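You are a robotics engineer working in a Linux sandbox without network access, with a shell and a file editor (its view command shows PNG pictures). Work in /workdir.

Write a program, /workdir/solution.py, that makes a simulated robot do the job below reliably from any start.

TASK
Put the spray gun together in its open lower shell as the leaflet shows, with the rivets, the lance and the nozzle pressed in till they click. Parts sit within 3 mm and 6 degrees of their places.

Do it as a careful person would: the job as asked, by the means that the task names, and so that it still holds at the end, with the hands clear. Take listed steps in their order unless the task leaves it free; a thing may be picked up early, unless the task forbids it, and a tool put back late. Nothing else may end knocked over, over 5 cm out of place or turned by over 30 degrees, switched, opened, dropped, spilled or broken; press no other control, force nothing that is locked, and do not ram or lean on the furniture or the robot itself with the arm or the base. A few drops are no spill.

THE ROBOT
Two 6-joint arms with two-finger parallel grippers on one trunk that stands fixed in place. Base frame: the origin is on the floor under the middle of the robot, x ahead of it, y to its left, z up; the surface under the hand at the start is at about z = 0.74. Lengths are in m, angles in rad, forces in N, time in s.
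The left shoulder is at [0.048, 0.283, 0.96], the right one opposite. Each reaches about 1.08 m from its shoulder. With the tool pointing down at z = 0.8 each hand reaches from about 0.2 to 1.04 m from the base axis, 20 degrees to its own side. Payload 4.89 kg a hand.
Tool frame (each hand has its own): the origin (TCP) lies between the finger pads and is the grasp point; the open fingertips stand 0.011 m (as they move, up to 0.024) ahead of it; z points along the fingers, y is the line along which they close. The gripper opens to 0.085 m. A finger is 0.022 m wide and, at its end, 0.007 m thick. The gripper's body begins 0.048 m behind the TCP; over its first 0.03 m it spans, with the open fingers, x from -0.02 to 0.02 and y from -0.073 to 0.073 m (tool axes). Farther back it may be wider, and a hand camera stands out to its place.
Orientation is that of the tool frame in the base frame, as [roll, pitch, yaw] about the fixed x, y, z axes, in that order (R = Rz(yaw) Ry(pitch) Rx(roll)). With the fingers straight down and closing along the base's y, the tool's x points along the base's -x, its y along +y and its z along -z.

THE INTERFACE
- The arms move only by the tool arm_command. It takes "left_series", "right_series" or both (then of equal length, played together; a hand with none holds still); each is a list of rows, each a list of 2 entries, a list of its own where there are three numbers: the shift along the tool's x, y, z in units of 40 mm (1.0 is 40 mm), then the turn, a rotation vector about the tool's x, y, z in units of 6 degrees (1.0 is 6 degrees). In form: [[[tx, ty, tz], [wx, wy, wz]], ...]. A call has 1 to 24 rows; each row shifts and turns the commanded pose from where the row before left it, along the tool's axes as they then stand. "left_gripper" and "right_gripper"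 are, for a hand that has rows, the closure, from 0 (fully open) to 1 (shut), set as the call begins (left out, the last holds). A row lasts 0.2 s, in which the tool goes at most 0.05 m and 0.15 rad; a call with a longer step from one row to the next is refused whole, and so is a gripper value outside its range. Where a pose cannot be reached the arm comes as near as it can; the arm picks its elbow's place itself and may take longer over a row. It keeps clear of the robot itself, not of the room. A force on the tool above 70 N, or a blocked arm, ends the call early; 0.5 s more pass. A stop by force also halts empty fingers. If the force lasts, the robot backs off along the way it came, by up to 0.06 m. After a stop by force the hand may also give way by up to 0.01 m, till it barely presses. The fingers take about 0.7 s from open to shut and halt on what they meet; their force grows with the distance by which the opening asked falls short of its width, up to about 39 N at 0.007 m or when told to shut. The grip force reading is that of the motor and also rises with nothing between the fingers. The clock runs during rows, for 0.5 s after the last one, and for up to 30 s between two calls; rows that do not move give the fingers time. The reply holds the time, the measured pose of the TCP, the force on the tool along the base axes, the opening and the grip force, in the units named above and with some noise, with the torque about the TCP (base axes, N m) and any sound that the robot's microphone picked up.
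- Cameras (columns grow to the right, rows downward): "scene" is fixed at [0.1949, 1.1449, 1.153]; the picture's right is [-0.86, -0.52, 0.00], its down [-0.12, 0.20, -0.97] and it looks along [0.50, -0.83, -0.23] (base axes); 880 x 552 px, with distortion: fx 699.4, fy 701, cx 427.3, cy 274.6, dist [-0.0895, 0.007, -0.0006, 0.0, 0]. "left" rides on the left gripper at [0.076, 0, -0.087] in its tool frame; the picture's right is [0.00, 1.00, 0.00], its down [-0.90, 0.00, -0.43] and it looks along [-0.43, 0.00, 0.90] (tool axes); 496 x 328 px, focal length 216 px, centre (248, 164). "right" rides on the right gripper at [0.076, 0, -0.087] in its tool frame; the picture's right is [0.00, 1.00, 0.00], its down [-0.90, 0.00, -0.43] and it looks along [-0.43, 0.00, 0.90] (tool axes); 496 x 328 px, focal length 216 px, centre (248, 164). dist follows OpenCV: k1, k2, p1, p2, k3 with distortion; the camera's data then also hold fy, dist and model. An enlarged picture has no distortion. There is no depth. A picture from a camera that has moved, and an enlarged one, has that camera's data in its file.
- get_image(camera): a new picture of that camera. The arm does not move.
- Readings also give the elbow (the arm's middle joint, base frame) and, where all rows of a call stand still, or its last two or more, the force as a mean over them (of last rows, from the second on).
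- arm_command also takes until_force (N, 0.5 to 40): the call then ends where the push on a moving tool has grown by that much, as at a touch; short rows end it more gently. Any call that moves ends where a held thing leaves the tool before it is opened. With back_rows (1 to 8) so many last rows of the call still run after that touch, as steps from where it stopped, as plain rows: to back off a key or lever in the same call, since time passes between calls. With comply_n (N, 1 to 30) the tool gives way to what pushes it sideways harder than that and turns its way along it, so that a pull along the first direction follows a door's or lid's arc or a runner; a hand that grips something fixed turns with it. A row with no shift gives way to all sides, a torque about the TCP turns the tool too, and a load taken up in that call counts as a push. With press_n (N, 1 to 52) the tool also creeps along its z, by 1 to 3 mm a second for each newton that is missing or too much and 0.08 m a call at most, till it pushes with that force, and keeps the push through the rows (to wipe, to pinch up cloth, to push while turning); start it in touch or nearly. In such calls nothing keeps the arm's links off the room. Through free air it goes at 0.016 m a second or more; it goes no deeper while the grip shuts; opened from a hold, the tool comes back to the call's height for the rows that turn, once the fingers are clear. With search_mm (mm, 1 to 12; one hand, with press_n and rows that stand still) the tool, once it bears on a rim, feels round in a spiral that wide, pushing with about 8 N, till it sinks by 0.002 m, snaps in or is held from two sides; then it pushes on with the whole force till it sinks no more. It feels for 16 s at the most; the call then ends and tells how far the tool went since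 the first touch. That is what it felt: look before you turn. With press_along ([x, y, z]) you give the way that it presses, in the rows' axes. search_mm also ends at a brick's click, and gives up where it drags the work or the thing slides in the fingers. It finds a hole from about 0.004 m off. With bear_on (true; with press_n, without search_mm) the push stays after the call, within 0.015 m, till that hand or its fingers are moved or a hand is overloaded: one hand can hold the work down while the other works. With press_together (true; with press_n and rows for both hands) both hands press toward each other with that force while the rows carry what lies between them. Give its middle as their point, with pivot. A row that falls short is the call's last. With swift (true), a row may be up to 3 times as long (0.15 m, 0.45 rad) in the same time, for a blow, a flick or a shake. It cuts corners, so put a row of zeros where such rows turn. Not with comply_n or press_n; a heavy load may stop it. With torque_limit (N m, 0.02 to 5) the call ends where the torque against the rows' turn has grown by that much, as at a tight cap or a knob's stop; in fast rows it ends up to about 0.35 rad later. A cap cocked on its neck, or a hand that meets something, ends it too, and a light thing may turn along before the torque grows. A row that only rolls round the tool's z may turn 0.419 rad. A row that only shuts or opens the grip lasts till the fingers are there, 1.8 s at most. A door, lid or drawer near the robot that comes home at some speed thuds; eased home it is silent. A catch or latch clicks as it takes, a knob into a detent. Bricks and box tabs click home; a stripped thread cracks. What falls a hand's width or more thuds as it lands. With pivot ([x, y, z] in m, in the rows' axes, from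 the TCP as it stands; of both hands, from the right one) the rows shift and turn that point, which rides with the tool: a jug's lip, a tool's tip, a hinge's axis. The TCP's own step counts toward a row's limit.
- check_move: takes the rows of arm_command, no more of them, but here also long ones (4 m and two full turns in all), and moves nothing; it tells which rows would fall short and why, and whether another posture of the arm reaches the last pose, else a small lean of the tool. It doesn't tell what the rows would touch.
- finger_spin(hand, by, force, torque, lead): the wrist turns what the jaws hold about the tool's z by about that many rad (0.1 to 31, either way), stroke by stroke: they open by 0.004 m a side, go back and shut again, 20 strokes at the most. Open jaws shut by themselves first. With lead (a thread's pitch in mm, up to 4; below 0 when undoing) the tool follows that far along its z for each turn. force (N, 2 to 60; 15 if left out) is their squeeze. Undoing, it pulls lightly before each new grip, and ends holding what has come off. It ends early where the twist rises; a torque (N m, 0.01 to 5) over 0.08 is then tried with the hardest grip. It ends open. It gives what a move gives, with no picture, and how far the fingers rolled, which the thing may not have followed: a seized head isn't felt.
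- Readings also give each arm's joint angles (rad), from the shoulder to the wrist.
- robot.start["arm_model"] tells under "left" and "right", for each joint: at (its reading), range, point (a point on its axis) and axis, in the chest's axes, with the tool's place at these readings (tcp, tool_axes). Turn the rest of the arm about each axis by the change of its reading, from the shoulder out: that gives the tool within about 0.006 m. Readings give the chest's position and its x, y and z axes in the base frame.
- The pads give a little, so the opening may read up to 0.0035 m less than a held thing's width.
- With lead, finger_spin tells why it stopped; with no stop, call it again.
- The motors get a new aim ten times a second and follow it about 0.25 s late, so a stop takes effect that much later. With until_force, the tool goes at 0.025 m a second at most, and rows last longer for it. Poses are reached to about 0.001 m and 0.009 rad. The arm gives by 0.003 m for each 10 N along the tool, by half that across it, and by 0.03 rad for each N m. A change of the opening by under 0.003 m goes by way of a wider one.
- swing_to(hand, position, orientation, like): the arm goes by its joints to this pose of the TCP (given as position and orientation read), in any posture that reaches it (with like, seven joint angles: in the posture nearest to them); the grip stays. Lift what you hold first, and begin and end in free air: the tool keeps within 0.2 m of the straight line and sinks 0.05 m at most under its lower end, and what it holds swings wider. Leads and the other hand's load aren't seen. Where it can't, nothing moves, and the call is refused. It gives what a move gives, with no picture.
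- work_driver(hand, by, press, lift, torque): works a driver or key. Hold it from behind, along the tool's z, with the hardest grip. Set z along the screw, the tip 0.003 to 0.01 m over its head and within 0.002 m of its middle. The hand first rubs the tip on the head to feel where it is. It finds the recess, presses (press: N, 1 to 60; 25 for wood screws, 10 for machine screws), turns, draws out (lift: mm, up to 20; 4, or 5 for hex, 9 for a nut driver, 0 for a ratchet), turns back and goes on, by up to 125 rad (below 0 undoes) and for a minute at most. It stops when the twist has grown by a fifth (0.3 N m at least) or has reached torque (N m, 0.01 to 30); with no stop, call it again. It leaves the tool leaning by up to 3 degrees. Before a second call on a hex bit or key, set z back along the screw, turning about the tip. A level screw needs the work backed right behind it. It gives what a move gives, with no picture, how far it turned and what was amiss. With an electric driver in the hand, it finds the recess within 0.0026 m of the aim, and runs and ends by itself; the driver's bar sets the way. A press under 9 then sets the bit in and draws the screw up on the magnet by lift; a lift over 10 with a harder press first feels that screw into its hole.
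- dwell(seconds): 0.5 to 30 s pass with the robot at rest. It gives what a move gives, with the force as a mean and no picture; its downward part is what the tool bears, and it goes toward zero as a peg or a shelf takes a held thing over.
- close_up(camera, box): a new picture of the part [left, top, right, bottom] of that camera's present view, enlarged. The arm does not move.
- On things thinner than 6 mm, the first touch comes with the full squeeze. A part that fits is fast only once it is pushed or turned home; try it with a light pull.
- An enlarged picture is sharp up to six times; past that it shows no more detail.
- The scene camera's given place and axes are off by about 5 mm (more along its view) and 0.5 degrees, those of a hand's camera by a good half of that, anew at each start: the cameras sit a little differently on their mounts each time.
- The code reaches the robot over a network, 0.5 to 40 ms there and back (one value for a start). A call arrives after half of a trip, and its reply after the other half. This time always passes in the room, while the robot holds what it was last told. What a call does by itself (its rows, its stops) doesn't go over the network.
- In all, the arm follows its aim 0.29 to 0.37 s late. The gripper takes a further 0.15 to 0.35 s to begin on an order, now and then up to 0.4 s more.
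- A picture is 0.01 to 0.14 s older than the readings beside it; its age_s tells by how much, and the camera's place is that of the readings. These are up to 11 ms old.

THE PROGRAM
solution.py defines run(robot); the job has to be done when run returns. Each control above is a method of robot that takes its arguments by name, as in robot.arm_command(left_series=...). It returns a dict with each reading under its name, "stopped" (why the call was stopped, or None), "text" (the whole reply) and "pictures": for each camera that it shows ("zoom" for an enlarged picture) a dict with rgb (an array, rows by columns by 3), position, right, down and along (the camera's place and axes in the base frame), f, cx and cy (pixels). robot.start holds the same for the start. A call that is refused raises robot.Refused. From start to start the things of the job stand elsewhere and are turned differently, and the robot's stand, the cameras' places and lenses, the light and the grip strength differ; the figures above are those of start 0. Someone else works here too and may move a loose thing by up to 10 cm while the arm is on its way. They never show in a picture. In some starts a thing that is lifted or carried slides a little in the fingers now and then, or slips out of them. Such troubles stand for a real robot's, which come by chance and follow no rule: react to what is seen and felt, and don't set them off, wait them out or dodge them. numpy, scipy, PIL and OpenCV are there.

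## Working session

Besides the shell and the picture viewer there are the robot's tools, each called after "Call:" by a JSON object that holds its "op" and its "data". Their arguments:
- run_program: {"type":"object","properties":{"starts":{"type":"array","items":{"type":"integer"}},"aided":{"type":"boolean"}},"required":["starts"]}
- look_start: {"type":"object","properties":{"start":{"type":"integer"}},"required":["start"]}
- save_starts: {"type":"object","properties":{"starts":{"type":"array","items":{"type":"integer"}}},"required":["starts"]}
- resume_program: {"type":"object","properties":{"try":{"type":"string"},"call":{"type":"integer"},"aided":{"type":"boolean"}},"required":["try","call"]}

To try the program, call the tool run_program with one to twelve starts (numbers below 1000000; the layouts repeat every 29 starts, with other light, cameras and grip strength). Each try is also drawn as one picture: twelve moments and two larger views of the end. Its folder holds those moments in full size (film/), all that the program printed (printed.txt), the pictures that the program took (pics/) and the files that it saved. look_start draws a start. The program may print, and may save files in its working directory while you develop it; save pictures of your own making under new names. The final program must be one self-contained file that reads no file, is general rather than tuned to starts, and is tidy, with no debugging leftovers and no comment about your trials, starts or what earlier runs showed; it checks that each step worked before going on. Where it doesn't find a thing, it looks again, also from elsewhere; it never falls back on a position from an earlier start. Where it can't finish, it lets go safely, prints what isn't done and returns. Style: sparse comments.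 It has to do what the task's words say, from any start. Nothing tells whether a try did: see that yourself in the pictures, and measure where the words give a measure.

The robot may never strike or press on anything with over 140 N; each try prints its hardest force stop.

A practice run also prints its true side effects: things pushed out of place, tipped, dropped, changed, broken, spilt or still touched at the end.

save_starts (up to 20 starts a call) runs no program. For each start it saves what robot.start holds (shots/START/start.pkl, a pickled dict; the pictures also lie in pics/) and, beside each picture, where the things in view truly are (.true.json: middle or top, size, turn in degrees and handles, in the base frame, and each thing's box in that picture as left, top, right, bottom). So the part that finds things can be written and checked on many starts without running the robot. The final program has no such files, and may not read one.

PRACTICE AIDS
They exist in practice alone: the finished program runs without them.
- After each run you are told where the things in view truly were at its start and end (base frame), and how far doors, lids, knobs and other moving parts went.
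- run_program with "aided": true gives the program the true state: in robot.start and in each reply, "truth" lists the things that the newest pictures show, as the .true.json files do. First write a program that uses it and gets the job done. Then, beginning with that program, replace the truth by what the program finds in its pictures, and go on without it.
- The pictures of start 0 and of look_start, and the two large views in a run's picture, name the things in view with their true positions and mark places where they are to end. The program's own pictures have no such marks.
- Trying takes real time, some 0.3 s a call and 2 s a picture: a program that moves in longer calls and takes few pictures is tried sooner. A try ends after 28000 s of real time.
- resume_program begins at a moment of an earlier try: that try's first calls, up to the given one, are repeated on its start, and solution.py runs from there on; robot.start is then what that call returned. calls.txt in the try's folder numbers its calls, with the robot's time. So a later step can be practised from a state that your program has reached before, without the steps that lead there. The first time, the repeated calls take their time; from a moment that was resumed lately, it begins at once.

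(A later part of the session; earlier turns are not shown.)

```bash
cd /workdir && ls && ls dev && wc -l dev/*.py && cat mk.sh lg.sh && cat dev/p0_head.py dev/p1_shape.py dev/p2_parts.py
```

```text
__pycache__
dev
dev_bak1
lg.sh
mk.sh
pics
rs.py
runs
sh.py
shots
solution.py
start0
tab.py
ba.py
ba2.py
base0.py
e1.py
e10.py
e11.py
e12.py
e2.py
e3.py
e4.py
e5.py
e6.py
e7.py
e8.py
e9.py
e_res.py
lib.py
mount0.pkl
p0_head.py
p1_shape.py
p2_parts.py
p3_fit.py
p4_find.py
p5_arm.py
p6_cell.py
p6_job.py
p6_old.py
p7_job.py
poses0.pkl
refine.py
tools.py
x_dev.py
    59 dev/ba.py
    60 dev/ba2.py
    65 dev/base0.py
    13 dev/e1.py
    89 dev/e10.py
    39 dev/e11.py
    49 dev/e12.py
    11 dev/e2.py
    42 dev/e3.py
    29 dev/e4.py
    21 dev/e5.py
    15 dev/e6.py
    94 dev/e7.py
    20 dev/e8.py
     4 dev/e9.py
    13 dev/e_res.py
    54 dev/lib.py
    95 dev/p0_head.py
    92 dev/p1_shape.py
   123 dev/p2_parts.py
   231 dev/p3_fit.py
   147 dev/p4_find.py
   172 dev/p5_arm.py
   452 dev/p6_cell.py
   534 dev/p6_job.py
   309 dev/p6_old.py
   228 dev/p7_job.py
    68 dev/refine.py
    69 dev/tools.py
   136 dev/x_dev.py
  3333 total
#!/bin/bash
cd /workdir/dev; cat p0_head.py p1_shape.py p2_parts.py p3_fit.py p4_find.py p5_arm.py p6_cell.py p7_job.py "$@" > ../solution.py; python3 -m py_compile ../solution.py
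#!/bin/bash
# lg.sh run [from] [to] : notes plus calls with options/sounds
f=$(ls -d /workdir/runs/$1*/ | head -1)log.txt
awk -v a=${2:-0} -v b=${3:-99999} -v all=${ALL:-0} '/^#/{n=substr($1,2)+0} n>=a&&n<=b{ if($0!~/^#/){print n":"$0} else if(all||$0~/until|press|heard|reach|stopped|gripper.: 1/) print}' $f | sed -e 's/np.float64//g' -e "s/the force on the tool changed by as much as was asked; the commanded pose now lies on the row's line.*along it/TOUCH/" | cut -c1-${W:-210}
"""Assembles the spray gun: pipe, trigger lock, trigger, top shell, five rivets, lance, nozzle.

Parts are found by colour and outline in the hand cameras' pictures, then measured by fitting
their edges. Poses are 4x4 matrices in metres; the parts' drawings are in millimetres.
"""
from contextlib import suppress
from functools import partial
from itertools import islice

import cv2
import numpy as np
from scipy.ndimage import maximum_filter1d
from scipy.spatial.transform import Rotation

MM = 0.001
DEG = np.pi / 180
UP = np.array([0.0, 0.0, 1.0])
inv = np.linalg.inv
norm = np.linalg.norm


# ---------------------------------------------------------------- geometry

def pose(position=(0, 0, 0), axes=None):
    T = np.eye(4)
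    T[:3, 3] = position
    if axes is not None:
        T[:3, :3] = axes
    return T


def turn(vector):
    return pose(axes=Rotation.from_rotvec(vector).as_matrix())


def shift(x=0.0, y=0.0, z=0.0):
    return pose((x, y, z))


def rx(a):
    return turn((a, 0, 0))


def ry(a):
    return turn((0, a, 0))


def rz(a):
    return turn((0, 0, a))


def from_twist(x):
    return pose(x[:3]) @ turn(x[3:])


def to_twist(T):
    return np.r_[T[:3, 3], Rotation.from_matrix(T[:3, :3]).as_rotvec()]


def apply(T, points):
    return np.asarray(points, float) @ T[:3, :3].T + T[:3, 3]


def unit(v):
    return np.asarray(v, float) / np.maximum(norm(v, axis=-1, keepdims=True), 1e-12)


def frame(position, z, x):
    """The pose with its z along z and its x as near to x as can be."""
    z = unit(z)
    y = unit(np.cross(z, x))
    return pose(position, np.column_stack([np.cross(y, z), y, z]))


def above(T, height):
    return shift(z=height) @ T


def heading(T):
    return np.arctan2(T[1, 0], T[0, 0])


def wrap(a):
    return (a + np.pi) % (2 * np.pi) - np.pi


def between(A, B, share):
    step = to_twist(inv(A) @ B)
    return A @ from_twist(share * step)


def gap(A, B):
    step = to_twist(inv(A) @ B)
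    return norm(step[:3]), norm(step[3:])


# ---------------------------------------------------------------- part models

TABLE, BLACK, HOLE, STEEL, GREY, RED, YELLOW, GREEN, WHITE, FINGER = range(10)
ALONG_X = ry(np.pi / 2)


class Shape:
    """Flat faces and the edges between them, given in mm."""

    def __init__(self):
        self.faces, self.stuff, self.edge_list = [], [], []

    def face(self, loops, stuff, place):
        self.faces.append([apply(place, np.asarray(loop, float) * MM) for loop in loops])
        self.stuff.append(stuff)
        return len(self.faces) - 1

    def edge(self, a, b, one, other, place, weight):
        self.edge_list.append((*apply(place, np.array([a, b]) * MM), one, other, weight))

    def prism(self, loops, z0, z1, stuff, place=np.eye(4), weight=1.0, foot=1.0, lid=None):
        """The first loop is the outline, the others are openings; foot weighs the lower edges."""
        loops = [np.asarray(loop, float) for loop in loops]
        loops = [loop if (cv2.contourArea(np.float32(loop), True) > 0) == (i == 0) else loop[::-1]
                 for i, loop in enumerate(loops)]
        low, high = ([np.c_[loop, np.full(len(loop), z)] for loop in loops] for z in (z0, z1))
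        top = self.face(high, lid or stuff, place)
        bottom = self.face([loop[::-1] for loop in low], stuff, place)
        for a, b in zip(low, high):
            walls = [self.face([[a[i - 1], a[i], b[i], b[i - 1]]], stuff, place) for i in range(len(a))]
            for i, side in enumerate(walls):
                self.edge(b[i - 1], b[i], top, side, place, weight)
                self.edge(a[i - 1], a[i], bottom, side, place, foot)
                self.edge(a[i - 1], b[i - 1], walls[i - 1], side, place, weight)
        return self

    def loft(self, rings, stuff, place=np.eye(4), weight=1.0):
        """A closed body through rings that run anticlockwise about a rising z."""
        band = [self.face([rings[0][::-1]], stuff, place)] * len(rings[0])
        for a, b in zip(rings, rings[1:]):
            walls = [self.face([[a[i - 1], a[i], b[i], b[i - 1]]], stuff, place) for i in range(len(a))]
            for i, side in enumerate(walls):
                self.edge(a[i - 1], a[i], band[i], side, place, weight)
                self.edge(a[i - 1], b[i - 1], walls[i - 1], side, place, weight)
            band = walls
        cap = self.face([rings[-1]], stuff, place)
        for i, side in enumerate(band):
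            self.edge(rings[-1][i - 1], rings[-1][i], side, cap, place, weight)
        return self

    def lathe(self, profile, stuff, place=np.eye(4), sides=24, weight=1.0):
        rings = [np.c_[circle(0, 0, r, sides), np.full(sides, z)] for z, r in profile]
        return self.loft(rings, stuff, place, weight)

    def patch(self, outline, z, stuff, place=np.eye(4), weight=1.0):
        ring = np.c_[outline, np.full(len(outline), z + 0.05)]
        face = self.face([ring], stuff, place)
        for i in range(len(ring)):
            self.edge(ring[i - 1], ring[i], face, face, place, weight)
        return self

    def done(self):
        self.stuff = np.array(self.stuff)
        self.normals = unit([np.cross(f[0], np.roll(f[0], -1, 0)).sum(0) for f in self.faces])
        self.anchors = np.array([f[0][0] for f in self.faces])
        self.corners = np.concatenate([loop for f in self.faces for loop in f])
        self.following = np.concatenate([np.roll(loop, -1, 0) for f in self.faces for loop in f])
        self.owner = np.concatenate([np.full(len(loop), i) for i, f in enumerate(self.faces) for loop in f])
        self.a, self.b, self.one, self.other, self.weight = map(np.array, zip(*self.edge_list))
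        self.middle = (self.corners.min(0) + self.corners.max(0)) / 2
        self.dots = np.concatenate([np.linspace(a, b, 2 + int(norm(a - b) / (4 * MM))) for a, b in zip(self.a, self.b)])
        return self


def circle(x, y, r, sides=24):
    a = np.arange(sides) * 2 * np.pi / sides
    return np.c_[x + r * np.cos(a), y + r * np.sin(a)]


def box(x0, x1, y0, y1):
    return np.array([(x0, y0), (x1, y0), (x1, y1), (x0, y1)], float)


def arc(x, y, r, start, end, count):
    a = np.linspace(start, end, count) * DEG
    return list(np.c_[x + r * np.cos(a), y + r * np.sin(a)])


def at_mm(x, y, z=0.0):
    return shift(x * MM, y * MM, z * MM)


# The gun's frame: origin in the middle of the lower shell's underside, x toward the handle, y toward the top.
SHELL_HEIGHT = 16
OUTLINE = [(-106.4, 43.1), (-106.6, 80), (-104.8, 83.9), (-100.5, 85.9), (-10, 89.2), (68, 89.5), (71.3, 88.2),
           (84.2, 74.7), (85.8, 70.9), (81.4, 37.4), (107.2, -81), (105.9, -86.4), (101, -89.3), (65, -88.4),
           (-26.9, -88.7), (-30, -87.8), (-34.3, -83.5), (-38.1, -83.8), (-44.2, -81.4), (-47, -75.1), (-46.2, -72.1),
           (-49.9, -67.1), (-64.7, 37.1), (-100.6, 36.9), (-104.7, 38.7)]
GUARD = [(-54.8, 37.2), (34.5, 37.5), (60.5, -78.6), (-25.1, -79), (-29.3, -74.2), (-31, -69), (-36.1, -66.2),
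         (-40.4, -63.7)]
HOLES = [(56.1, -7.5), (20.2, 79.1), (-38.1, -74.9), (-90.8, 76.6), (-69.6, 46.7)]
TRIGGER_PIN, LOCK_PIN = (4.4, 46.9), (70.3, -63.4)
TRIGGER_BAR = [(-4.9, -5), (-2.9, -31), (3.4, -62.6), (6.6, -87.4), (2.9, -98.8), (3.2, -102.5), (6, -105),
               (10, -105), (12.8, -102.1), (17.3, -88.2), (13.8, -61), (7.6, -29.7), (5.5, -4.2)]
PIPE_SEAT = (40.3, 61.8, 16)
PIPE_MOUTH, LANCE_MOUTH, LANCE_SHOULDER, NOZZLE_SHOULDER, PLUG_LENGTH = -177.7, -96, 79.8, 0.5, 15.5
NOZZLE_CAP = [(-16.1, 8.9), (-13.1, 10.95), (-0.9, 10.95), (0.2, 9.9)]
RIVET_HEAD = [(-5.9, 5), (-4.6, 6.3), (0, 6.3)]
TIP_DOWN = rz(np.pi) @ ry(np.pi / 2)
RACK_RIVETS = [at_mm(x, 0, 30) for x in (-108, -72, -36, 0, 36)]
RACK_NOZZLE = at_mm(93, 0, 32.8)


def lower_shell():
    s = Shape().prism([OUTLINE, GUARD], 0, SHELL_HEIGHT, BLACK, foot=0.3)
    for x, y in HOLES:
        s.lathe([(SHELL_HEIGHT, 4.9), (20, 4.5)], BLACK, at_mm(x, y), 8, 0)
        s.patch(circle(x, y, 3.24, 16), 20, HOLE, weight=0.5)
    for x, y in (TRIGGER_PIN, LOCK_PIN):
        s.lathe([(SHELL_HEIGHT, 3), (26.6, 3), (28.1, 2)], STEEL, at_mm(x, y), 16)
    return s.done()


def top_shell(height=SHELL_HEIGHT):
    s = Shape().prism([OUTLINE, GUARD], 0, height, BLACK, foot=0.3)
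    for x, y in HOLES:
        s.patch(circle(x, y, 3.24, 16), height, HOLE)
    return s.patch(box(-62.8, 3.4, 56.7, 73.9), height, YELLOW).done()


def lever(outline, stuff):
    return Shape().prism([outline], 0, 19.8, stuff, foot=0.5).patch(circle(0, 0, 3.5, 16), 19.8, HOLE, weight=0.5).done()


def trigger():
    return lever(arc(0, 0, 6.73, -20, 210, 12) + TRIGGER_BAR, RED)


def lock():
    return lever(arc(0, 0, 6.73, -139, 139, 14) + arc(-32.8, 0, 4.43, 90, 270, 7), YELLOW)


def coupler(mouth):
    """The brass socket, with its mouth at this x and open toward -x."""
    profile = [(0, 9.2), (1.5, 10.67), (4, 11.25), (18, 11.25), (19, 10.37), (24.5, 10.37), (28, 6.5)]
    return Shape().lathe(profile, YELLOW, at_mm(mouth, 0) @ ALONG_X)


def pipe():
    s = coupler(PIPE_MOUTH).lathe([(PIPE_MOUTH + 28, 5.1), (0, 5.1)], STEEL, ALONG_X, weight=0.3)
    corners = [(31.2, 9.5), (2, 9.5), (2, -9.5), (31.2, -9.5)]
    s.loft([np.c_[sum((arc(x, y, r, 90 * k, 90 * k + 90, 3) for k, (x, y) in enumerate(corners)), []), [z] * 12]
            for z, r in ((-10.7, 0.6), (-9.3, 2), (9.3, 2), (10.7, 0.6))], YELLOW)
    inlet = at_mm(20.6, 0) @ rz(-77.77 * DEG) @ ALONG_X
    s.lathe([(9, 5.1), (159.7, 5.1)], STEEL, inlet, weight=0.3)
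    s.lathe([(159.7, 11.2), (160.7, 12.7), (173.2, 12.7), (174.2, 11.2)], YELLOW, inlet @ rz(np.pi / 6), 6)
    return s.lathe([(174.2, 8.8), (183.4, 8.8), (184.4, 7.8)], YELLOW, inlet).done()


def lance():
    hexagon = ALONG_X @ rz(np.pi / 6)
    s = coupler(LANCE_MOUTH).lathe([(LANCE_MOUTH + 28, 6.2), (71.1, 6.2)], STEEL, ALONG_X, weight=0.3)
    s.lathe([(-49.2, 11.2), (-47.2, 13.2), (49.8, 13.2), (51.8, 11.2)], BLACK, hexagon, 6)
    s.lathe([(71.1, 8.7), (LANCE_SHOULDER, 8.7)], STEEL, hexagon, 6, 0.3)
    return s.lathe([(LANCE_SHOULDER, 5.45), (93.6, 5.45), (95.1, 3.95)], STEEL, ALONG_X, weight=0.3).done()


def nozzle():
    s = Shape().lathe(NOZZLE_CAP, GREEN, ALONG_X)
    return s.lathe([(0.2, 5.5), (14.6, 5.5), (16.1, 4)], STEEL, ALONG_X, weight=0.3).done()


def rivet():
    return Shape().lathe(RIVET_HEAD, GREY, ALONG_X).lathe([(0, 2.8), (23.3, 2.8), (26, 1.6)], GREY, ALONG_X).done()


def rack(loaded):
    s = Shape().prism([box(-120, 120, -20, 20)], 0, 22, TABLE, weight=0.4, foot=0, lid=WHITE)
    for x in (-143.5, 120):
        s.prism([box(x, x + 23.5, -12, 12)], 0, 2.5, TABLE, weight=0.4, foot=0, lid=WHITE)
    if loaded:
        s.lathe(NOZZLE_CAP, GREEN, RACK_NOZZLE @ ALONG_X, weight=2)
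        for place in RACK_RIVETS:
            s.lathe(RIVET_HEAD, GREY, place @ TIP_DOWN @ ALONG_X)
    return s.done()


def finger_shape(opening):
    """A little more than the fingers and their links hide, in the tool frame."""
    w, tip = opening / MM / 2, finger_reach(opening) / MM
    knuckle = np.interp(w, [0, 20, 43], [58, 68, 76])
    s = Shape().prism([box(-22, 22, -40, 40)], -70, -53, FINGER)
    for side in (1, -1):
        pad = [(w - 0.3, tip + 0.7), (w + 8, tip + 0.7), (w + 8, tip - 39), (w - 0.3, tip - 39)]
        links = [(w + 7, tip - 6), (w + 13, tip - 14), (w + 15, tip - 37), (w + 32, tip - 48), (knuckle, -62),
                 (knuckle, -75), (14, -75), (w + 3, tip - 42)]
        for outline, half in ((pad, 11.5), (links, 12)):
            s.prism([np.array(outline) * (side, 1)], -half, half, FINGER, frame((0, 0, 0), (1, 0, 0), (0, 1, 0)))
    return s.done()


def finger_reach(opening):
    """How far the fingertips stand ahead of the TCP."""
    lean = np.arcsin(opening / 0.114 - np.sin(6 * DEG))
    return 0.024 - 0.057 * max(np.cos(6 * DEG) - np.cos(lean), 0)


def hand_boxes(opening):
    """The low and high corners of boxes round the fingers, their links, the body, the wrist and the camera."""
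    w, tip = opening / MM / 2, finger_reach(opening) / MM
    boxes = [(-11, 11, w, w + 9, -60, tip), (-11, 11, -w - 9, -w, -60, tip),
             (-12, 12, w + 7, w + 14, -60, tip - 12), (-12, 12, -w - 14, -w - 7, -60, tip - 12),
             (-20, 20, -73, 73, -78, -35), (-40, 40, -40, 40, -280, -78), (54, 98, -22, 22, -109, -65)]
    return np.reshape(boxes, (-1, 3, 2)) * MM
```

```bash
cd /workdir && cat dev/p3_fit.py dev/p4_find.py
```

```text
# ---------------------------------------------------------------- fitting models to pictures

CAMERA = frame((0.076, 0, -0.087), (-0.4293, 0, 0.9032), (0, 1, 0))
FOCAL, WIDTH, HEIGHT = 215.64, 496, 328
BRIGHT, REDNESS, YELLOWNESS, GREENNESS, PALLOR, BLUENESS = range(6)
CHANNELS = np.float32([[1 / 3, 1 / 3, 1 / 3], [1, -0.5, -0.5], [0.5, 0.5, -1], [-0.7, 1, -0.3], [0.7, 0.7, -0.8],
                       [-2, -1, 3]])
HUE = {RED: REDNESS, YELLOW: YELLOWNESS, GREEN: GREENNESS, WHITE: PALLOR}
SHADE = {HOLE: 0, BLACK: 1}


class Lens:
    """How a hand's camera sits on the tool, and the gains that make its table grey."""

    def __init__(self):
        self.mount = CAMERA.copy()
        self.gains = np.ones(3, np.float32)


class View:
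    def __init__(self, picture, tool, opening, lens):
        self.rgb = picture['rgb']
        self.f, self.centre = picture['f'], np.array([picture['cx'], picture['cy']]) - 0.5
        self.tool, self.opening, self.lens = tool, opening, lens
        self.fingers = Body(finger_shape(opening), np.eye(4), lens)
        self.blurred = {}

    @property
    def camera(self):
        return self.tool @ self.lens.mount

    def pixels(self, seen):
        return self.centre + self.f * seen[..., :2] / np.maximum(seen[..., 2:], 0.005)

    def project(self, points):
        return self.pixels(apply(inv(self.camera), points))

    def rays(self, pixels):
        return np.concatenate([(pixels - self.centre) / self.f, np.ones_like(pixels[..., :1])], -1)

    def inside(self, pixels, margin):
        return ((pixels > margin) & (pixels < np.array(self.rgb.shape[1::-1]) - 1 - margin)).all(-1)

    def colours(self, blur):
        if blur not in self.blurred:
            self.blurred[blur] = cv2.GaussianBlur(self.rgb * self.lens.gains, (0, 0), blur)
        return self.blurred[blur]


class Body:
    """A shape at a pose: in the base frame, or in the tool frame of the hand whose lens is given."""

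    def __init__(self, shape, T, held_by=None):
        self.shape, self.T, self.held_by = shape, T, held_by
        self.pivot = np.eye(4)

    @property
    def middle(self):
        return apply(self.T, self.shape.middle)

    @property
    def dots(self):
        return apply(self.T, self.shape.dots)

    def seen_from(self, view):
        return inv(view.lens.mount if self.held_by is view.lens else view.camera) @ self.T


class Scenery:
    """The faces that a view sees from the front."""

    def __init__(self, view, bodies):
        self.view = view
        starts, ends, owner, planes, stuff = [], [], [], [], []
        count = 0
        for body in bodies:
            s, T = body.shape, body.seen_from(view)
            normals = s.normals @ T[:3, :3].T
            offset = (normals * apply(T, s.anchors)).sum(1)
            front = offset < -1e-7
            keep = front[s.owner]
            starts.append(view.pixels(apply(T, s.corners[keep])))
            ends.append(view.pixels(apply(T, s.following[keep])))
            owner.append(count + (np.cumsum(front) - 1)[s.owner[keep]])
            planes.append(normals[front] / offset[front, None])
            stuff.append(s.stuff[front])
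            count += front.sum()
        self.a, self.b = np.float32(np.concatenate(starts)), np.float32(np.concatenate(ends))
        self.first = np.flatnonzero(np.diff(np.concatenate(owner), prepend=-1))
        self.planes, self.stuff = np.concatenate(planes), np.concatenate(stuff)

    def nearest(self, pixels):
        """The depth and the stuff of the nearest face at each pixel."""
        u, v = np.float32(pixels).T[:, :, None]
        a, d = self.a, self.b - self.a
        slope = d[:, 0] / np.where(d[:, 1] == 0, np.float32(1), d[:, 1])
        crossed = ((a[:, 1] > v) != (self.b[:, 1] > v)) & (u < a[:, 0] + (v - a[:, 1]) * slope)
        nearness = np.logical_xor.reduceat(crossed, self.first, 1) * (self.view.rays(pixels) @ self.planes.T)
        best = nearness.max(1)
        return 1 / np.maximum(best, 1e-3), np.where(best > 0, self.stuff[nearness.argmax(1)], TABLE)


def contrast(ahead, behind):
    """The channel that shows an edge between two stuffs, and its sign (0: either); None if there is none."""
    if ahead == behind or FINGER in (ahead, behind):
        return None
    if {ahead, behind} == {GREY, WHITE}:
        return BLUENESS, 1 if ahead == GREY else -1
    if HOLE not in (ahead, behind):
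        for stuff, channel in HUE.items():
            if stuff in (ahead, behind):
                return channel, 1 if stuff == ahead else -1
    return BRIGHT, np.sign(SHADE.get(ahead, 2) - SHADE.get(behind, 2))


CONTRAST = np.array([[contrast(a, b) or (-1, 0) for b in range(FINGER + 1)] for a in range(FINGER + 1)])


def outline_samples(view, body, scenery, spacing):
    """Points on the body's visible edges: in its frame, in the picture, their normals, contrast and weight."""
    s, T = body.shape, body.seen_from(view)
    front = ((s.normals @ T[:3, :3].T) * apply(T, s.anchors)).sum(1) < 0
    marked = (s.one == s.other) | (s.stuff[s.one] != s.stuff[s.other])
    use = (front[s.one] != front[s.other]) | (marked & front[s.one])
    use &= (apply(T, s.a)[:, 2] > 0.02) & (apply(T, s.b)[:, 2] > 0.02) & (s.weight > 0)
    a, b = s.a[use], s.b[use]
    run = view.pixels(apply(T, b)) - view.pixels(apply(T, a))
    length = np.minimum(norm(run, axis=1), 3000) + 1e-9
    total = np.cumsum(length)
    marks = np.arange(spacing / 2, total[-1] if len(total) else 0, spacing)
    k = np.searchsorted(total, marks)
    points = b[k] + (a[k] - b[k]) * ((total[k] - marks) / length[k])[:, None]
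    seen = apply(T, points)
    pixels = view.pixels(seen)
    keep = view.inside(pixels, 5)
    keep[keep] = scenery.nearest(pixels[keep])[0] > seen[keep, 2] - 0.4 * MM
    points, pixels, k = points[keep], pixels[keep], k[keep]
    normals = unit(run[k][:, ::-1] * [1, -1])
    kind = CONTRAST[scenery.nearest(pixels + 1.5 * normals)[1], scenery.nearest(pixels - 1.5 * normals)[1]]
    keep = kind[:, 0] >= 0
    return points[keep], pixels[keep], normals[keep], kind[keep], s.weight[use][k][keep]


def find_edges(view, pixels, normals, kind, reach):
    """How far along each normal the picture's edge lies (px), and how strong it is."""
    blur = 0.7 if reach < 8 else 1.3
    steps = np.arange(-int(reach) - 2, int(reach) + 3)
    line = pixels[:, None] + steps[:, None] * normals[:, None]
    aside = 1.5 * normals[:, None, ::-1] * [1, -1]
    profile = sum(cv2.remap(view.colours(blur), np.float32(line + k * aside), None, cv2.INTER_LINEAR,
                            borderMode=cv2.BORDER_REPLICATE) for k in (-1, 0, 1)) / 3
    rows = np.arange(len(pixels))
    profile = (profile * CHANNELS[kind[:, 0], None]).sum(2)
    slope = (profile[:, 2:] - profile[:, :-2]) * blur
    slope = np.where(kind[:, 1:] == 0, abs(slope), slope * kind[:, 1:])
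    left, mid, right = slope[:, :-2], slope[:, 1:-1], slope[:, 2:]
    merit = np.where((mid >= left) & (mid > right), np.maximum(mid, 0), 0)
    best = (merit * np.exp(-0.5 * (steps[2:-2] / (0.7 * reach)) ** 2)).argmax(1)
    left, mid, right = left[rows, best], mid[rows, best], right[rows, best]
    fine = np.clip(0.5 * (left - right) / np.minimum(left - 2 * mid + right, -1e-6), -0.5, 0.5)
    return steps[2:-2][best] + fine, merit[rows, best]


class Matches:
    """Edge points of one body paired with edges in one view."""

    def __init__(self, view, body, scenery, reach, spacing):
        self.view, self.body = view, body
        self.points, pixels, self.normals, kind, self.weight = outline_samples(view, body, scenery, spacing)
        self.count = len(pixels)
        if self.count:
            depth = np.median(apply(body.seen_from(view), self.points)[:, 2])
            self.pixel = depth / view.f
            offset, strength = find_edges(view, pixels, self.normals, kind, np.clip(reach / self.pixel, 2, 60))
            self.target = pixels + offset[:, None] * self.normals
            self.trust = strength ** 2 / (strength ** 2 + 8.0 ** 2)

    def errors(self):
        """Distances (m) to the matched edges, and their slopes by the body's pose and by the camera's mount."""
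        T = self.body.seen_from(self.view)
        seen = apply(T, self.points)
        error = ((self.view.pixels(seen) - self.target) * self.normals).sum(1) * seen[:, 2] / self.view.f
        slope = np.c_[self.normals, -(self.normals * seen[:, :2]).sum(1) / seen[:, 2]]
        local, arms = slope @ (T @ self.body.pivot)[:3, :3], apply(inv(self.body.pivot), self.points)
        return error, np.c_[local, np.cross(arms, local)], -np.c_[slope, np.cross(seen, slope)]


def fit(views, free, others=(), reach=(4, 2, 1, 0.6), lenses=(), spacing=6):
    """Moves the free bodies, given as (body, spread in the base's or the tool's axes), and the lenses' mounts
    till the models' edges lie on the pictures'. Returns the share of each body's edges that then agree."""
    bodies = [body for body, _ in free]
    for body in bodies:
        body.pivot = inv(body.T) @ pose((0, 0, 0) if body.held_by else body.middle)
    homes = [body.T @ body.pivot for body in bodies] + [CAMERA] * len(lenses)
    spread = np.concatenate([s for _, s in free] + [[4 * MM] * 3 + [0.5 * DEG] * 3] * len(lenses))
    matches = []
    for width in reach:
        matches = []
        for view in views:
            scenery = Scenery(view, [*bodies, *others, view.fingers])
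            matches += [Matches(view, body, scenery, width * MM, spacing) for body in bodies]
        matches = [m for m in matches if m.count]
        for share in (0.6, 0.4, 0.25, 0.2):
            now = [body.T @ body.pivot for body in bodies] + [lens.mount for lens in lenses]
            H = np.diag(spread ** -2.0)
            g = H @ np.concatenate([to_twist(inv(home) @ T) for home, T in zip(homes, now)])
            for m in matches:
                error, by_body, by_mount = m.errors()
                J = np.zeros((m.count, len(spread)))
                k = 6 * bodies.index(m.body)
                J[:, k:k + 6] = by_body
                if m.view.lens in lenses:
                    k = 6 * (len(bodies) + lenses.index(m.view.lens))
                    J[:, k:k + 6] = by_mount
                scale = max(share * width * MM, 0.5 * m.pixel)
                w = m.weight * m.trust / (1 + (error / scale) ** 2) ** 2 / (1.5 * m.pixel + 0.3 * MM) ** 2
                H += J.T @ (J * w[:, None])
                g += J.T @ (w * error)
            step = -np.linalg.solve(H, g).reshape(-1, 6)
            for body, x in zip(bodies, step):
                body.T = body.T @ body.pivot @ from_twist(x) @ inv(body.pivot)
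            for lens, x in zip(lenses, step[len(bodies):]):
                lens.mount = lens.mount @ from_twist(x)
    return [agreement([m for m in matches if m.body is body]) for body in bodies]


def agreement(matches):
    hits = sum((m.weight * (abs(m.errors()[0]) < 0.2 * MM + 0.7 * m.pixel) * (m.trust > 0.2)).sum() for m in matches)
    return hits / (sum(m.weight.sum() for m in matches) + 5)


# ---------------------------------------------------------------- finding parts in pictures

CELL = 2 * MM
BENCH = (0.45, 1.12, -0.62, 0.68)


class Relief:
    """How high things stand on the table, widened by a margin."""

    def __init__(self, bodies, table, margin=0.0):
        self.grid = np.full([int((BENCH[i + 1] - BENCH[i]) / CELL) for i in (2, 0)], table, np.float32)
        faces = [[apply(body.T, loop) for loop in face] for body in bodies for face in body.shape.faces]
        for loops in sorted(faces, key=lambda loops: loops[0][:, 2].max()):
            cv2.fillPoly(self.grid, [self.cells(loop) for loop in loops], max(loops[0][:, 2].max(), table))
        self.grid = cv2.dilate(self.grid, cv2.getStructuringElement(cv2.MORPH_ELLIPSE, (int(2 * margin / CELL) | 1,) * 2))

    def cells(self, points):
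        return np.int32(np.clip((points[..., :2] - BENCH[::2]) / CELL, 0, np.array(self.grid.shape[::-1]) - 1))

    def height(self, points):
        cells = self.cells(points)
        return self.grid[cells[..., 1], cells[..., 0]]

    def overlap(self, points):
        """How far these points must rise to lie over it."""
        return float((self.height(points) - points[:, 2]).max())


def lying(shape, turned=np.eye(4)):
    """The pose in which the shape, so turned, rests on z = 0 with its middle over the origin."""
    corners = apply(turned, shape.corners)
    return shift(*-(corners.min(0) + corners.max(0))[:2] / 2, -corners[:, 2].min()) @ turned


def plan_of(shape, lie, cell):
    """The stuffs that a lying shape shows from above."""
    half = int(norm(apply(lie, shape.corners)[:, :2], axis=1).max() / cell) + 8
    plan = np.zeros((2 * half + 1,) * 2, np.uint8)
    faces = [([apply(lie, loop) for loop in shape.faces[i]], int(shape.stuff[i]))
             for i in np.flatnonzero(shape.normals @ lie[2, :3] > 0.01)]
    for loops, stuff in sorted(faces, key=lambda face: face[0][0][:, 2].mean()):
        cv2.fillPoly(plan, [np.int32(16 * (half + loop[:, :2] / cell)) for loop in loops], stuff, shift=4)
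    return plan


def correlate(image, kernel):
    return cv2.filter2D(np.float32(image), -1, np.float32(kernel), borderType=cv2.BORDER_CONSTANT)


def spun(kernel, angle):
    spin = cv2.getRotationMatrix2D((len(kernel) // 2,) * 2, -angle / DEG, 1)
    return cv2.warpAffine(np.float32(kernel), spin, kernel.shape)


def peaks(scores, angles, places, lie, count):
    """The best poses, with their scores, that differ clearly in place or turn."""
    found = []
    for _ in range(count):
        k, i, j = np.unravel_index(scores.argmax(), scores.shape)
        found.append((float(scores[k, i, j]), pose(places[i, j]) @ rz(angles[k]) @ lie))
        scores[np.ix_(abs(wrap(angles - angles[k])) < 0.6, *(abs(np.arange(n) - m) < 11 for n, m in
                                                             zip(scores.shape[1:], (i, j))))] = -1
    return found


def ramp(value, none, full):
    return np.clip((value - none) / (full - none), 0, 1)


def covered(view, bodies, stuffs):
    """The pixels on which these bodies have faces of these stuffs."""
    mask = np.zeros(view.rgb.shape[:2], np.uint8)
    for body in bodies:
        T = body.seen_from(view)
        for i in np.flatnonzero(np.isin(body.shape.stuff, stuffs)):
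            cv2.fillPoly(mask, [np.int32(view.pixels(apply(T, loop)).round()) for loop in body.shape.faces[i]], 1)
    return cv2.dilate(mask, np.ones((5, 5), np.uint8)) > 0


def stuff_maps(view, others):
    """How much each pixel looks like each of the telling stuffs, where that isn't the other bodies' own."""
    r, g, b = view.colours(0.7).transpose(2, 0, 1)
    bright = (r + g + b) / 3
    level = np.percentile(bright[~covered(view, [view.fingers], FINGER)], 65)
    scale = bright + 0.15 * level
    maps = {RED: ramp((r - g - np.maximum(g - b, 0)) / scale, 0.08, 0.25),
            YELLOW: ramp((np.minimum(r, g) - b) / scale, 0.12, 0.3),
            GREEN: ramp((g - np.maximum(r, b)) / scale, 0.1, 0.25)}
    plain = 1 - np.maximum.reduce(list(maps.values()))
    maps[BLACK] = ramp(bright / level, 0.68, 0.48) * plain
    maps[WHITE] = ramp(bright / level, 1.0, 1.2) * plain
    return {stuff: np.float32(image * ~covered(view, [view.fingers, *others], (FINGER, stuff)))
            for stuff, image in maps.items()}


def by_colour(view, shape, lie, table, others):
    """The likeliest poses of a shape that lies so on the table: its colours where it has them, and not all round."""
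    x, y = np.meshgrid(np.arange(*BENCH[:2], CELL), np.arange(*BENCH[2:], CELL))
    places = np.dstack([x, y, np.full(x.shape, table)])
    seen = apply(inv(view.camera), places + 0.75 * apply(lie, shape.corners)[:, 2].max() * UP)
    rows, columns = np.nonzero(view.inside(view.pixels(seen), 0) & (seen[..., 2] > 0))
    crop = np.s_[rows.min():rows.max() + 1, columns.min():columns.max() + 1]
    pixels = np.float32(view.pixels(seen[crop]))
    blur = max(0.3, 0.4 * CELL * view.f / np.median(seen[rows, columns, 2]))
    plan, maps = plan_of(shape, lie, CELL), stuff_maps(view, others)
    masks = {stuff: np.uint8(plan == stuff) for stuff in maps if (plan == stuff).any()}
    total = sum(np.sqrt(mask.sum()) for mask in masks.values())
    angles = np.linspace(-np.pi, np.pi, int(np.clip(len(plan), 36, 90)), endpoint=False)
    scores = np.zeros((len(angles), *pixels.shape[:2]), np.float32)
    for stuff, mask in masks.items():
        ring = (cv2.distanceTransform(1 - mask, cv2.DIST_L2, 3) < 7) & (mask == 0)
        kernel = (mask / mask.sum() - ring / ring.sum()) * np.sqrt(mask.sum()) / total
        image = cv2.remap(cv2.GaussianBlur(maps[stuff], (0, 0), blur), pixels, None, cv2.INTER_LINEAR)
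        scores += [correlate(image, spun(kernel, angle)) for angle in angles]
    return peaks(scores, angles, places[crop], lie, 3)


def grain(image, blur, floor):
    """The direction of the image's slope, doubled so that its sign is lost, and faded where it is below the floor."""
    dy, dx = np.gradient(cv2.GaussianBlur(np.float32(image), (0, 0), blur))
    return (dx + 1j * dy) ** 2 / (dx ** 2 + dy ** 2 + floor ** 2)


def by_outline(view, shape, lie, ground, centre, others):
    """The likeliest poses near the centre of a grey shape that lies so on the ground: edges along and across it."""
    cell = CELL / 4
    places = np.dstack(np.meshgrid(*(c + cell * np.arange(-180, 181) for c in centre[:2])))
    places = np.dstack([places, ground.height(places)])
    pixels = np.float32(view.project(places + lie[2, 3] * UP))
    image, clear = (cv2.remap(np.float32(layer), pixels, None, cv2.INTER_LINEAR) for layer in
                    (np.log(view.colours(0.8)[..., 2] + 25), ~covered(view, others, (GREY, STEEL))))
    edges = grain(image, 0.8, 0.005) * clear * view.inside(pixels, 6)
    angles = np.arange(-180, 180, 10) * DEG
    plan, scores = plan_of(shape, lie, cell) > 0, []
    for angle in angles:
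        outline = grain(spun(plan, angle), 1.2, 0.2)
        along = (outline * np.exp(-2j * angle)).real < 0
        kernels = [outline * side / abs(outline * side).sum() for side in (along, ~along)]
        scores.append(np.minimum(*(correlate(edges.real, k.real) + correlate(edges.imag, k.imag) for k in kernels)))
    return peaks(np.array(scores), angles, places, lie, 3)


def balance(view):
    """Sets the lens's gains so that the greater part of this view, the table, is grey."""
    colour = np.median(view.rgb[~covered(view, [view.fingers], FINGER)], axis=0)
    view.lens.gains = np.float32(colour.mean() / colour)
```

```bash
cd /workdir && cat dev/p5_arm.py dev/x_dev.py dev/e9.py
```

```text
# ---------------------------------------------------------------- arms

STILL = np.zeros(6)
DOWN = ry(np.pi)


class Trouble(Exception):
    """The job can't go on."""


class Mishap(Exception):
    """A step went wrong in a way that another try may mend."""


class Kinematics:
    def __init__(self, start, name):
        model = start['arm_model'][name]
        chest = pose(start['chest position'], np.transpose(start['chest axes']))
        self.real = np.flatnonzero(norm(model['axis'], axis=1) > 0.5)
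        self.rest, self.limits = np.array(model['at'])[self.real], np.array(model['range'])[self.real]
        self.points = apply(chest, model['point'])[self.real]
        self.axes = unit(model['axis'])[self.real] @ chest[:3, :3].T
        self.tool = chest @ pose(model['tcp'], np.transpose(model['tool_axes']))

    def forward(self, q):
        T, axes, points = np.eye(4), [], []
        for axis, point, angle in zip(self.axes, self.points, q - self.rest):
            axes.append(T[:3, :3] @ axis)
            points.append(apply(T, point))
            R = cv2.Rodrigues(axis * angle)[0]
            T = T @ pose(point - R @ point, R)
        T = T @ self.tool
        return T, np.c_[np.cross(axes, T[:3, 3] - np.array(points)), axes].T

    def solve(self, target):
        """The joint angles for this pose with the elbow up and the wrist as at rest, or None."""
        q = self.rest.copy()
        for _ in range(30):
            T, J = self.forward(q)
            error = np.r_[target[:3, 3] - T[:3, 3], cv2.Rodrigues(target[:3, :3] @ T[:3, :3].T)[0].ravel()]
            if norm(error) < 1e-3:
                q[5] = wrap(q[5])
                return q
            step = J.T @ np.linalg.solve(J @ J.T + 1e-4 * np.eye(6), error)
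            q += step * min(1, 0.6 / abs(step).max())
            q[2] = max(q[2], 0.1)
        return None

    def ease(self, target):
        """How far (rad) the joints stay from their stops and from the stretched arm; below 0 if out of reach."""
        q = self.solve(target)
        if q is None:
            return -1.0
        room = np.minimum(q - self.limits[:, 0], self.limits[:, 1] - q) + [0, 0, 0, 0, 0, 0.2]
        return min(room.min(), 0.6 * abs(np.sin(q[4])) + 0.12)

    def route(self, start, end):
        """Poses along the straight way that turn the wrist the way round that its stops allow."""
        a, b = self.solve(start), self.solve(end)
        if a is None or b is None or abs(a[5] - b[5]) < 2:
            return [end]
        return [pose((start + k * (end - start))[:3, 3], self.forward(a + k * (b - a))[0][:3, :3])
                for k in (1 / 3, 2 / 3)] + [end]


class Arm:
    """aim: the commanded pose; load: the part in the hand, held: its pose in the tool frame, span: its width there."""

    def __init__(self, cell, name, park):
        self.cell, self.name, self.park = cell, name, pose(park) @ DOWN
        self.kinematics = Kinematics(cell.robot.start, name)
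        self.lens = Lens()
        self.aim = self.tool
        self.load = self.held = self.span = None

    def reading(self, key):
        return np.array(self.cell.latest[f'{self.name}_{key}'])

    @property
    def tool(self):
        return pose(self.reading('position'), Rotation.from_euler('xyz', self.reading('orientation')).as_matrix())

    @property
    def opening(self):
        return float(self.reading('grip_width'))

    def command(self, twists, opening=None, **options):
        """One call; keeps track of the commanded pose and returns why it stopped early, or None."""
        options[f'{self.name}_series'] = [[list(x[:3] / 0.04), list(x[3:] / (6 * DEG))] for x in twists]
        if opening is not None:
            options[f'{self.name}_gripper'] = closure_for(opening)
        reply = self.cell.latest = self.cell.robot.arm_command(**options)
        self.cell.snaps += 'snap' in str(reply.get('heard'))
        for x in twists:
            self.aim = self.aim @ from_twist(x)
        short = reply['stopped'] or ('out of reach' if 'out of reach' in reply['text'] else None)
        if short:
            self.aim = self.tool
        if self.load:
            part = self.load
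            part.T = self.tool @ self.held
            if self.opening < self.span - 0.004:
                self.load, self.span = part if self.opening > 0.002 else None, self.opening
                raise Mishap(f'the {part.name} slipped')
        return short

    def move(self, *path, step=0.04, rest=0, **options):
        """Runs through these poses; returns why it stopped early, or None."""
        stops = waypoints([self.aim, *path], step)
        twists = [to_twist(inv(a) @ b) for a, b in zip(stops, stops[1:])] + [STILL] * rest
        for i in range(0, len(twists), 24):
            stopped = self.command(twists[i:i + 24], **options)
            if stopped:
                return stopped
        return None

    def reach(self, *path, **options):
        """Runs through these poses and makes sure that it came to rest at the last."""
        stopped = self.move(*path, rest=4, **options)
        miss, twist = gap(self.tool, path[-1])
        if stopped or miss > 0.008 or twist > 3 * DEG:
            raise Mishap(f'the {self.name} hand did not arrive')

    def travel(self, target, opening=None):
        """Goes to a pose by way of a height that clears what lies on the table."""
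        start, end = self.aim, target
        if norm((start - end)[:2, 3]) > 0.03:
            start, end = (above(T, max(self.cell.table + 0.105 - T[2, 3], 0)) for T in (start, end))
        self.reach(start, *self.kinematics.route(start, end), target, step=0.045, opening=opening)

    def settle(self, target, within=0.4 * MM, point=(0, 0, 0), tries=6):
        """Corrects the pose till this point of the tool is where the target puts it."""
        for _ in range(tries):
            miss = norm(apply(self.tool, point) - apply(target, point))
            if miss < within and gap(self.tool, target)[1] < 0.5 * DEG:
                break
            self.move(between(self.tool, target, 0.8) @ inv(self.tool) @ self.aim, step=0.005, rest=3)

    def grip(self, opening):
        self.load = None
        self.command([STILL] * 7, opening)

    def picture(self, points=None):
        """A whole view, or an enlarged one round these points."""
        robot = self.cell.robot
        if points is None:
            picture = robot.get_image(camera=self.name)['pictures'][self.name]
        else:
            seen = apply(inv(self.tool @ self.lens.mount), points)
            size = np.array([WIDTH, HEIGHT])
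            pixels = np.clip(size / 2 + FOCAL * seen[:, :2] / np.maximum(seen[:, 2:], 0.02), 0, size)
            half = size / 2 * np.clip((np.ptp(pixels, axis=0) * 1.1 / size).max() + 0.03, 1 / 6, 1)
            middle = np.clip((pixels.min(0) + pixels.max(0)) / 2, half, size - half)
            window = [float(v) for v in (*(middle - half), *(middle + half))]
            picture = robot.close_up(camera=self.name, box=window)['pictures']['zoom']
        axes = frame((0, 0, 0), picture['along'], picture['right'])[:3, :3] @ CAMERA[:3, :3].T
        return View(picture, pose(self.reading('position'), axes), self.opening, self.lens)


def closure_for(opening):
    return float(np.interp(opening, [0, 0.0083, 0.0173, 0.034, 0.059, 0.085], [1, 0.9, 0.8, 0.6, 0.3, 0]))


def waypoints(path, step):
    """Poses no more than a step apart through these."""
    stops = path[:1]
    for here, target in zip(path, path[1:]):
        length, angle = gap(here, target)
        count = int(max(length / step, angle / min(0.14, 8 * step)) + 0.999)
        stops += [between(here, target, (k + 1) / count) for k in range(count)]
    return stops


# ---- development only
import pickle, time


class Spy:
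    def __init__(s, robot):
        s.r = robot; s.start = robot.start; s.Refused = robot.Refused; s.n = 0; s.truth = {}
    def __getattr__(s, k):
        f = getattr(s.r, k)
        def g(**kw):
            r = f(**kw); s.n += 1
            for t in r.get('truth') or []:
                TRUTH.append((s.n, t['name'], t.get('centre'), t.get('yaw')))
            if k not in ('get_image', 'close_up'):
                h = 'left' if ('left_series' in kw or kw.get('hand') == 'left') else 'right'
                opts = {a: (round(b, 2) if isinstance(b, float) else b) for a, b in kw.items() if not a.endswith('series') and a != 'press_along'}
                extra = ' '.join(l.split('the force on the tool changed by')[0][:160] + '|' for l in r['text'].split('\n') if not l.startswith(('right_', 'chest', 'left_', 't:', 'left joints', 'right joints')))
                if h + '_position' in r:
                    LOG.append('#%d t%.1f %s n%d %s p%s F%s M%s w%.1f g%.0f %s' % (s.n, r['t'], h[0], len(kw.get(h + '_series', [])), opts, np.round(np.array(r[h + '_position']) * 1000, 1).tolist(), r[h + '_ft_force'], r[h + '_moment'], r[h + '_grip_width'] * 1000, r[h + '_gripper_force'], extra or ''))
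                TEXTS.append((s.n, r.get('text')))
            return r
        return g


LOG, TEXTS, VIEWS, TRUTH = [], [], [], []
_picture = Arm.picture


def spy_picture(self, points=None):
    v = _picture(self, points)
    VIEWS.append(dict(n=self.cell.robot.n, hand=self.name, rgb=v.rgb, f=v.f, cx=v.centre[0] + .5, cy=v.centre[1] + .5, tool=v.tool, opening=v.opening, mount=self.lens.mount.copy(), gains=self.lens.gains.copy()))
    v.n = self.cell.robot.n
    return v


Arm.picture = spy_picture


def fmt(T):
    return '[%.2f %.2f %.2f yaw %.2f tilt %.2f %.2f]' % (*(T[:3, 3] * 1000), heading(T) / DEG, *(T[2, :2] / DEG))


def tw(T):
    return np.round(to_twist(T) * np.repeat([1000, 1 / DEG], 3), 2).tolist()


def note(*a):
    LOG.append('   ' + ' '.join(str(x) for x in a))


def dump(**more):
    open('log.txt', 'w').write('\n'.join(LOG) + '\n')
    pickle.dump(dict(views=VIEWS, texts=TEXTS, truth=TRUTH, **more), open('views.pkl', 'wb'))


STATES = {}


def checkpoint(c, name):
    st = dict(table=c.table, lens={a.name: (a.lens.mount, a.lens.gains) for a in (c.left, c.right)},
              parts={p.name: (p.T, p.seat) for p in c.parts}, n=c.robot.n, name=name,
              hands={a.name: (a.load.name if a.load else None, a.held, a.span) for a in (c.left, c.right)},
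              doubt={p.name: (bool(p.doubtful), p.taken_from) for p in c.parts})
    STATES[name] = pickle.loads(pickle.dumps(st))
    note('CHECKPOINT', name, c.robot.n)


def restore(c, st):
    c.table = st['table']; c.robot.n = st['n']
    if 'top shell' not in st['parts']:
        c.parts.remove(c.top); c.gun.name, c.gun.shape = 'gun', top_shell(32)
    by = {p.name: p for p in c.parts}
    for a in (c.left, c.right):
        a.lens.mount, a.lens.gains = st['lens'][a.name]
        n, a.held, a.span = st['hands'][a.name]; a.load = by.get(n)
    for p in c.parts:
        p.T, p.seat = st['parts'][p.name]
        p.doubtful, p.taken_from = st['doubt'][p.name]
    if c.nozzle.T is not None:
        c.rack.shape = rack(False)


import traceback
_note = note
CUR = []


def note(*a):
    _note(*a)
    if a[0] == 'MISHAP' and CUR:
        checkpoint(CUR[0], 'm%d' % CUR[0].robot.n)


def verdict(c):
    """True places against the gun's frame, from a last look."""
    seen = {}
    for arm, y in ((c.left, 0.1), (c.right, -0.15)):
        c.make_way(arm)
        arm.travel(shift(0.74, y, 1.06) @ DOWN, opening=0.085)
        for t in c.robot.get_image(camera=arm.name).get('truth') or []:
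            if 'centre' in t and 'lead' not in t['name'] and 'plug' not in t['name']:
                seen[t['name'], tuple(np.round(t['centre'], 2)) if 'rivet' in t['name'] else 0] = t
        arm.travel(arm.park)
    note('AFTER', [(t['name'], t['centre'], t['yaw'], t['tilt']) for t in seen.values()])
    g = seen.get(('lower gun shell', 0))
    if g:
        G = shift(*g['centre'][:2], 0.74) @ rz(g['yaw'] * DEG)
        note('INGUN', ' | '.join('%s %s %d' % (t['name'].split()[-1], ','.join('%.0f' % v for v in apply(inv(G), t['centre']) * 1000), wrap((t['yaw'] - g['yaw']) * DEG) / DEG) for t in seen.values()))


def dev_run(robot, state=None, first=0, last=99, recover=False):
    c = Job(Spy(robot)); CUR.append(c)
    if state:
        restore(c, state)
    try:
        for k, (name, step) in enumerate(c.steps()):
            if first <= k <= last:
                if recover and k == first:
                    def step(step=step, flag=[]):
                        if not flag:
                            flag.append(1); raise Mishap('resumed')
                        step()
                c.persist(step)
                checkpoint(c, 's%d' % k)
        print('done', c.latest['t'], c.robot.n)
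    except Exception as e:
        print('trouble', k, name, repr(e)[:80])
        note('TROUBLE', name, traceback.format_exc() if not isinstance(e, (Trouble, Mishap)) else e)
    try:
        c.withdraw()
        verdict(c)
    except Exception as e:
        note('aftermath', repr(e))
    dump(states=STATES)


def run(robot):
    dev_run(robot)
```

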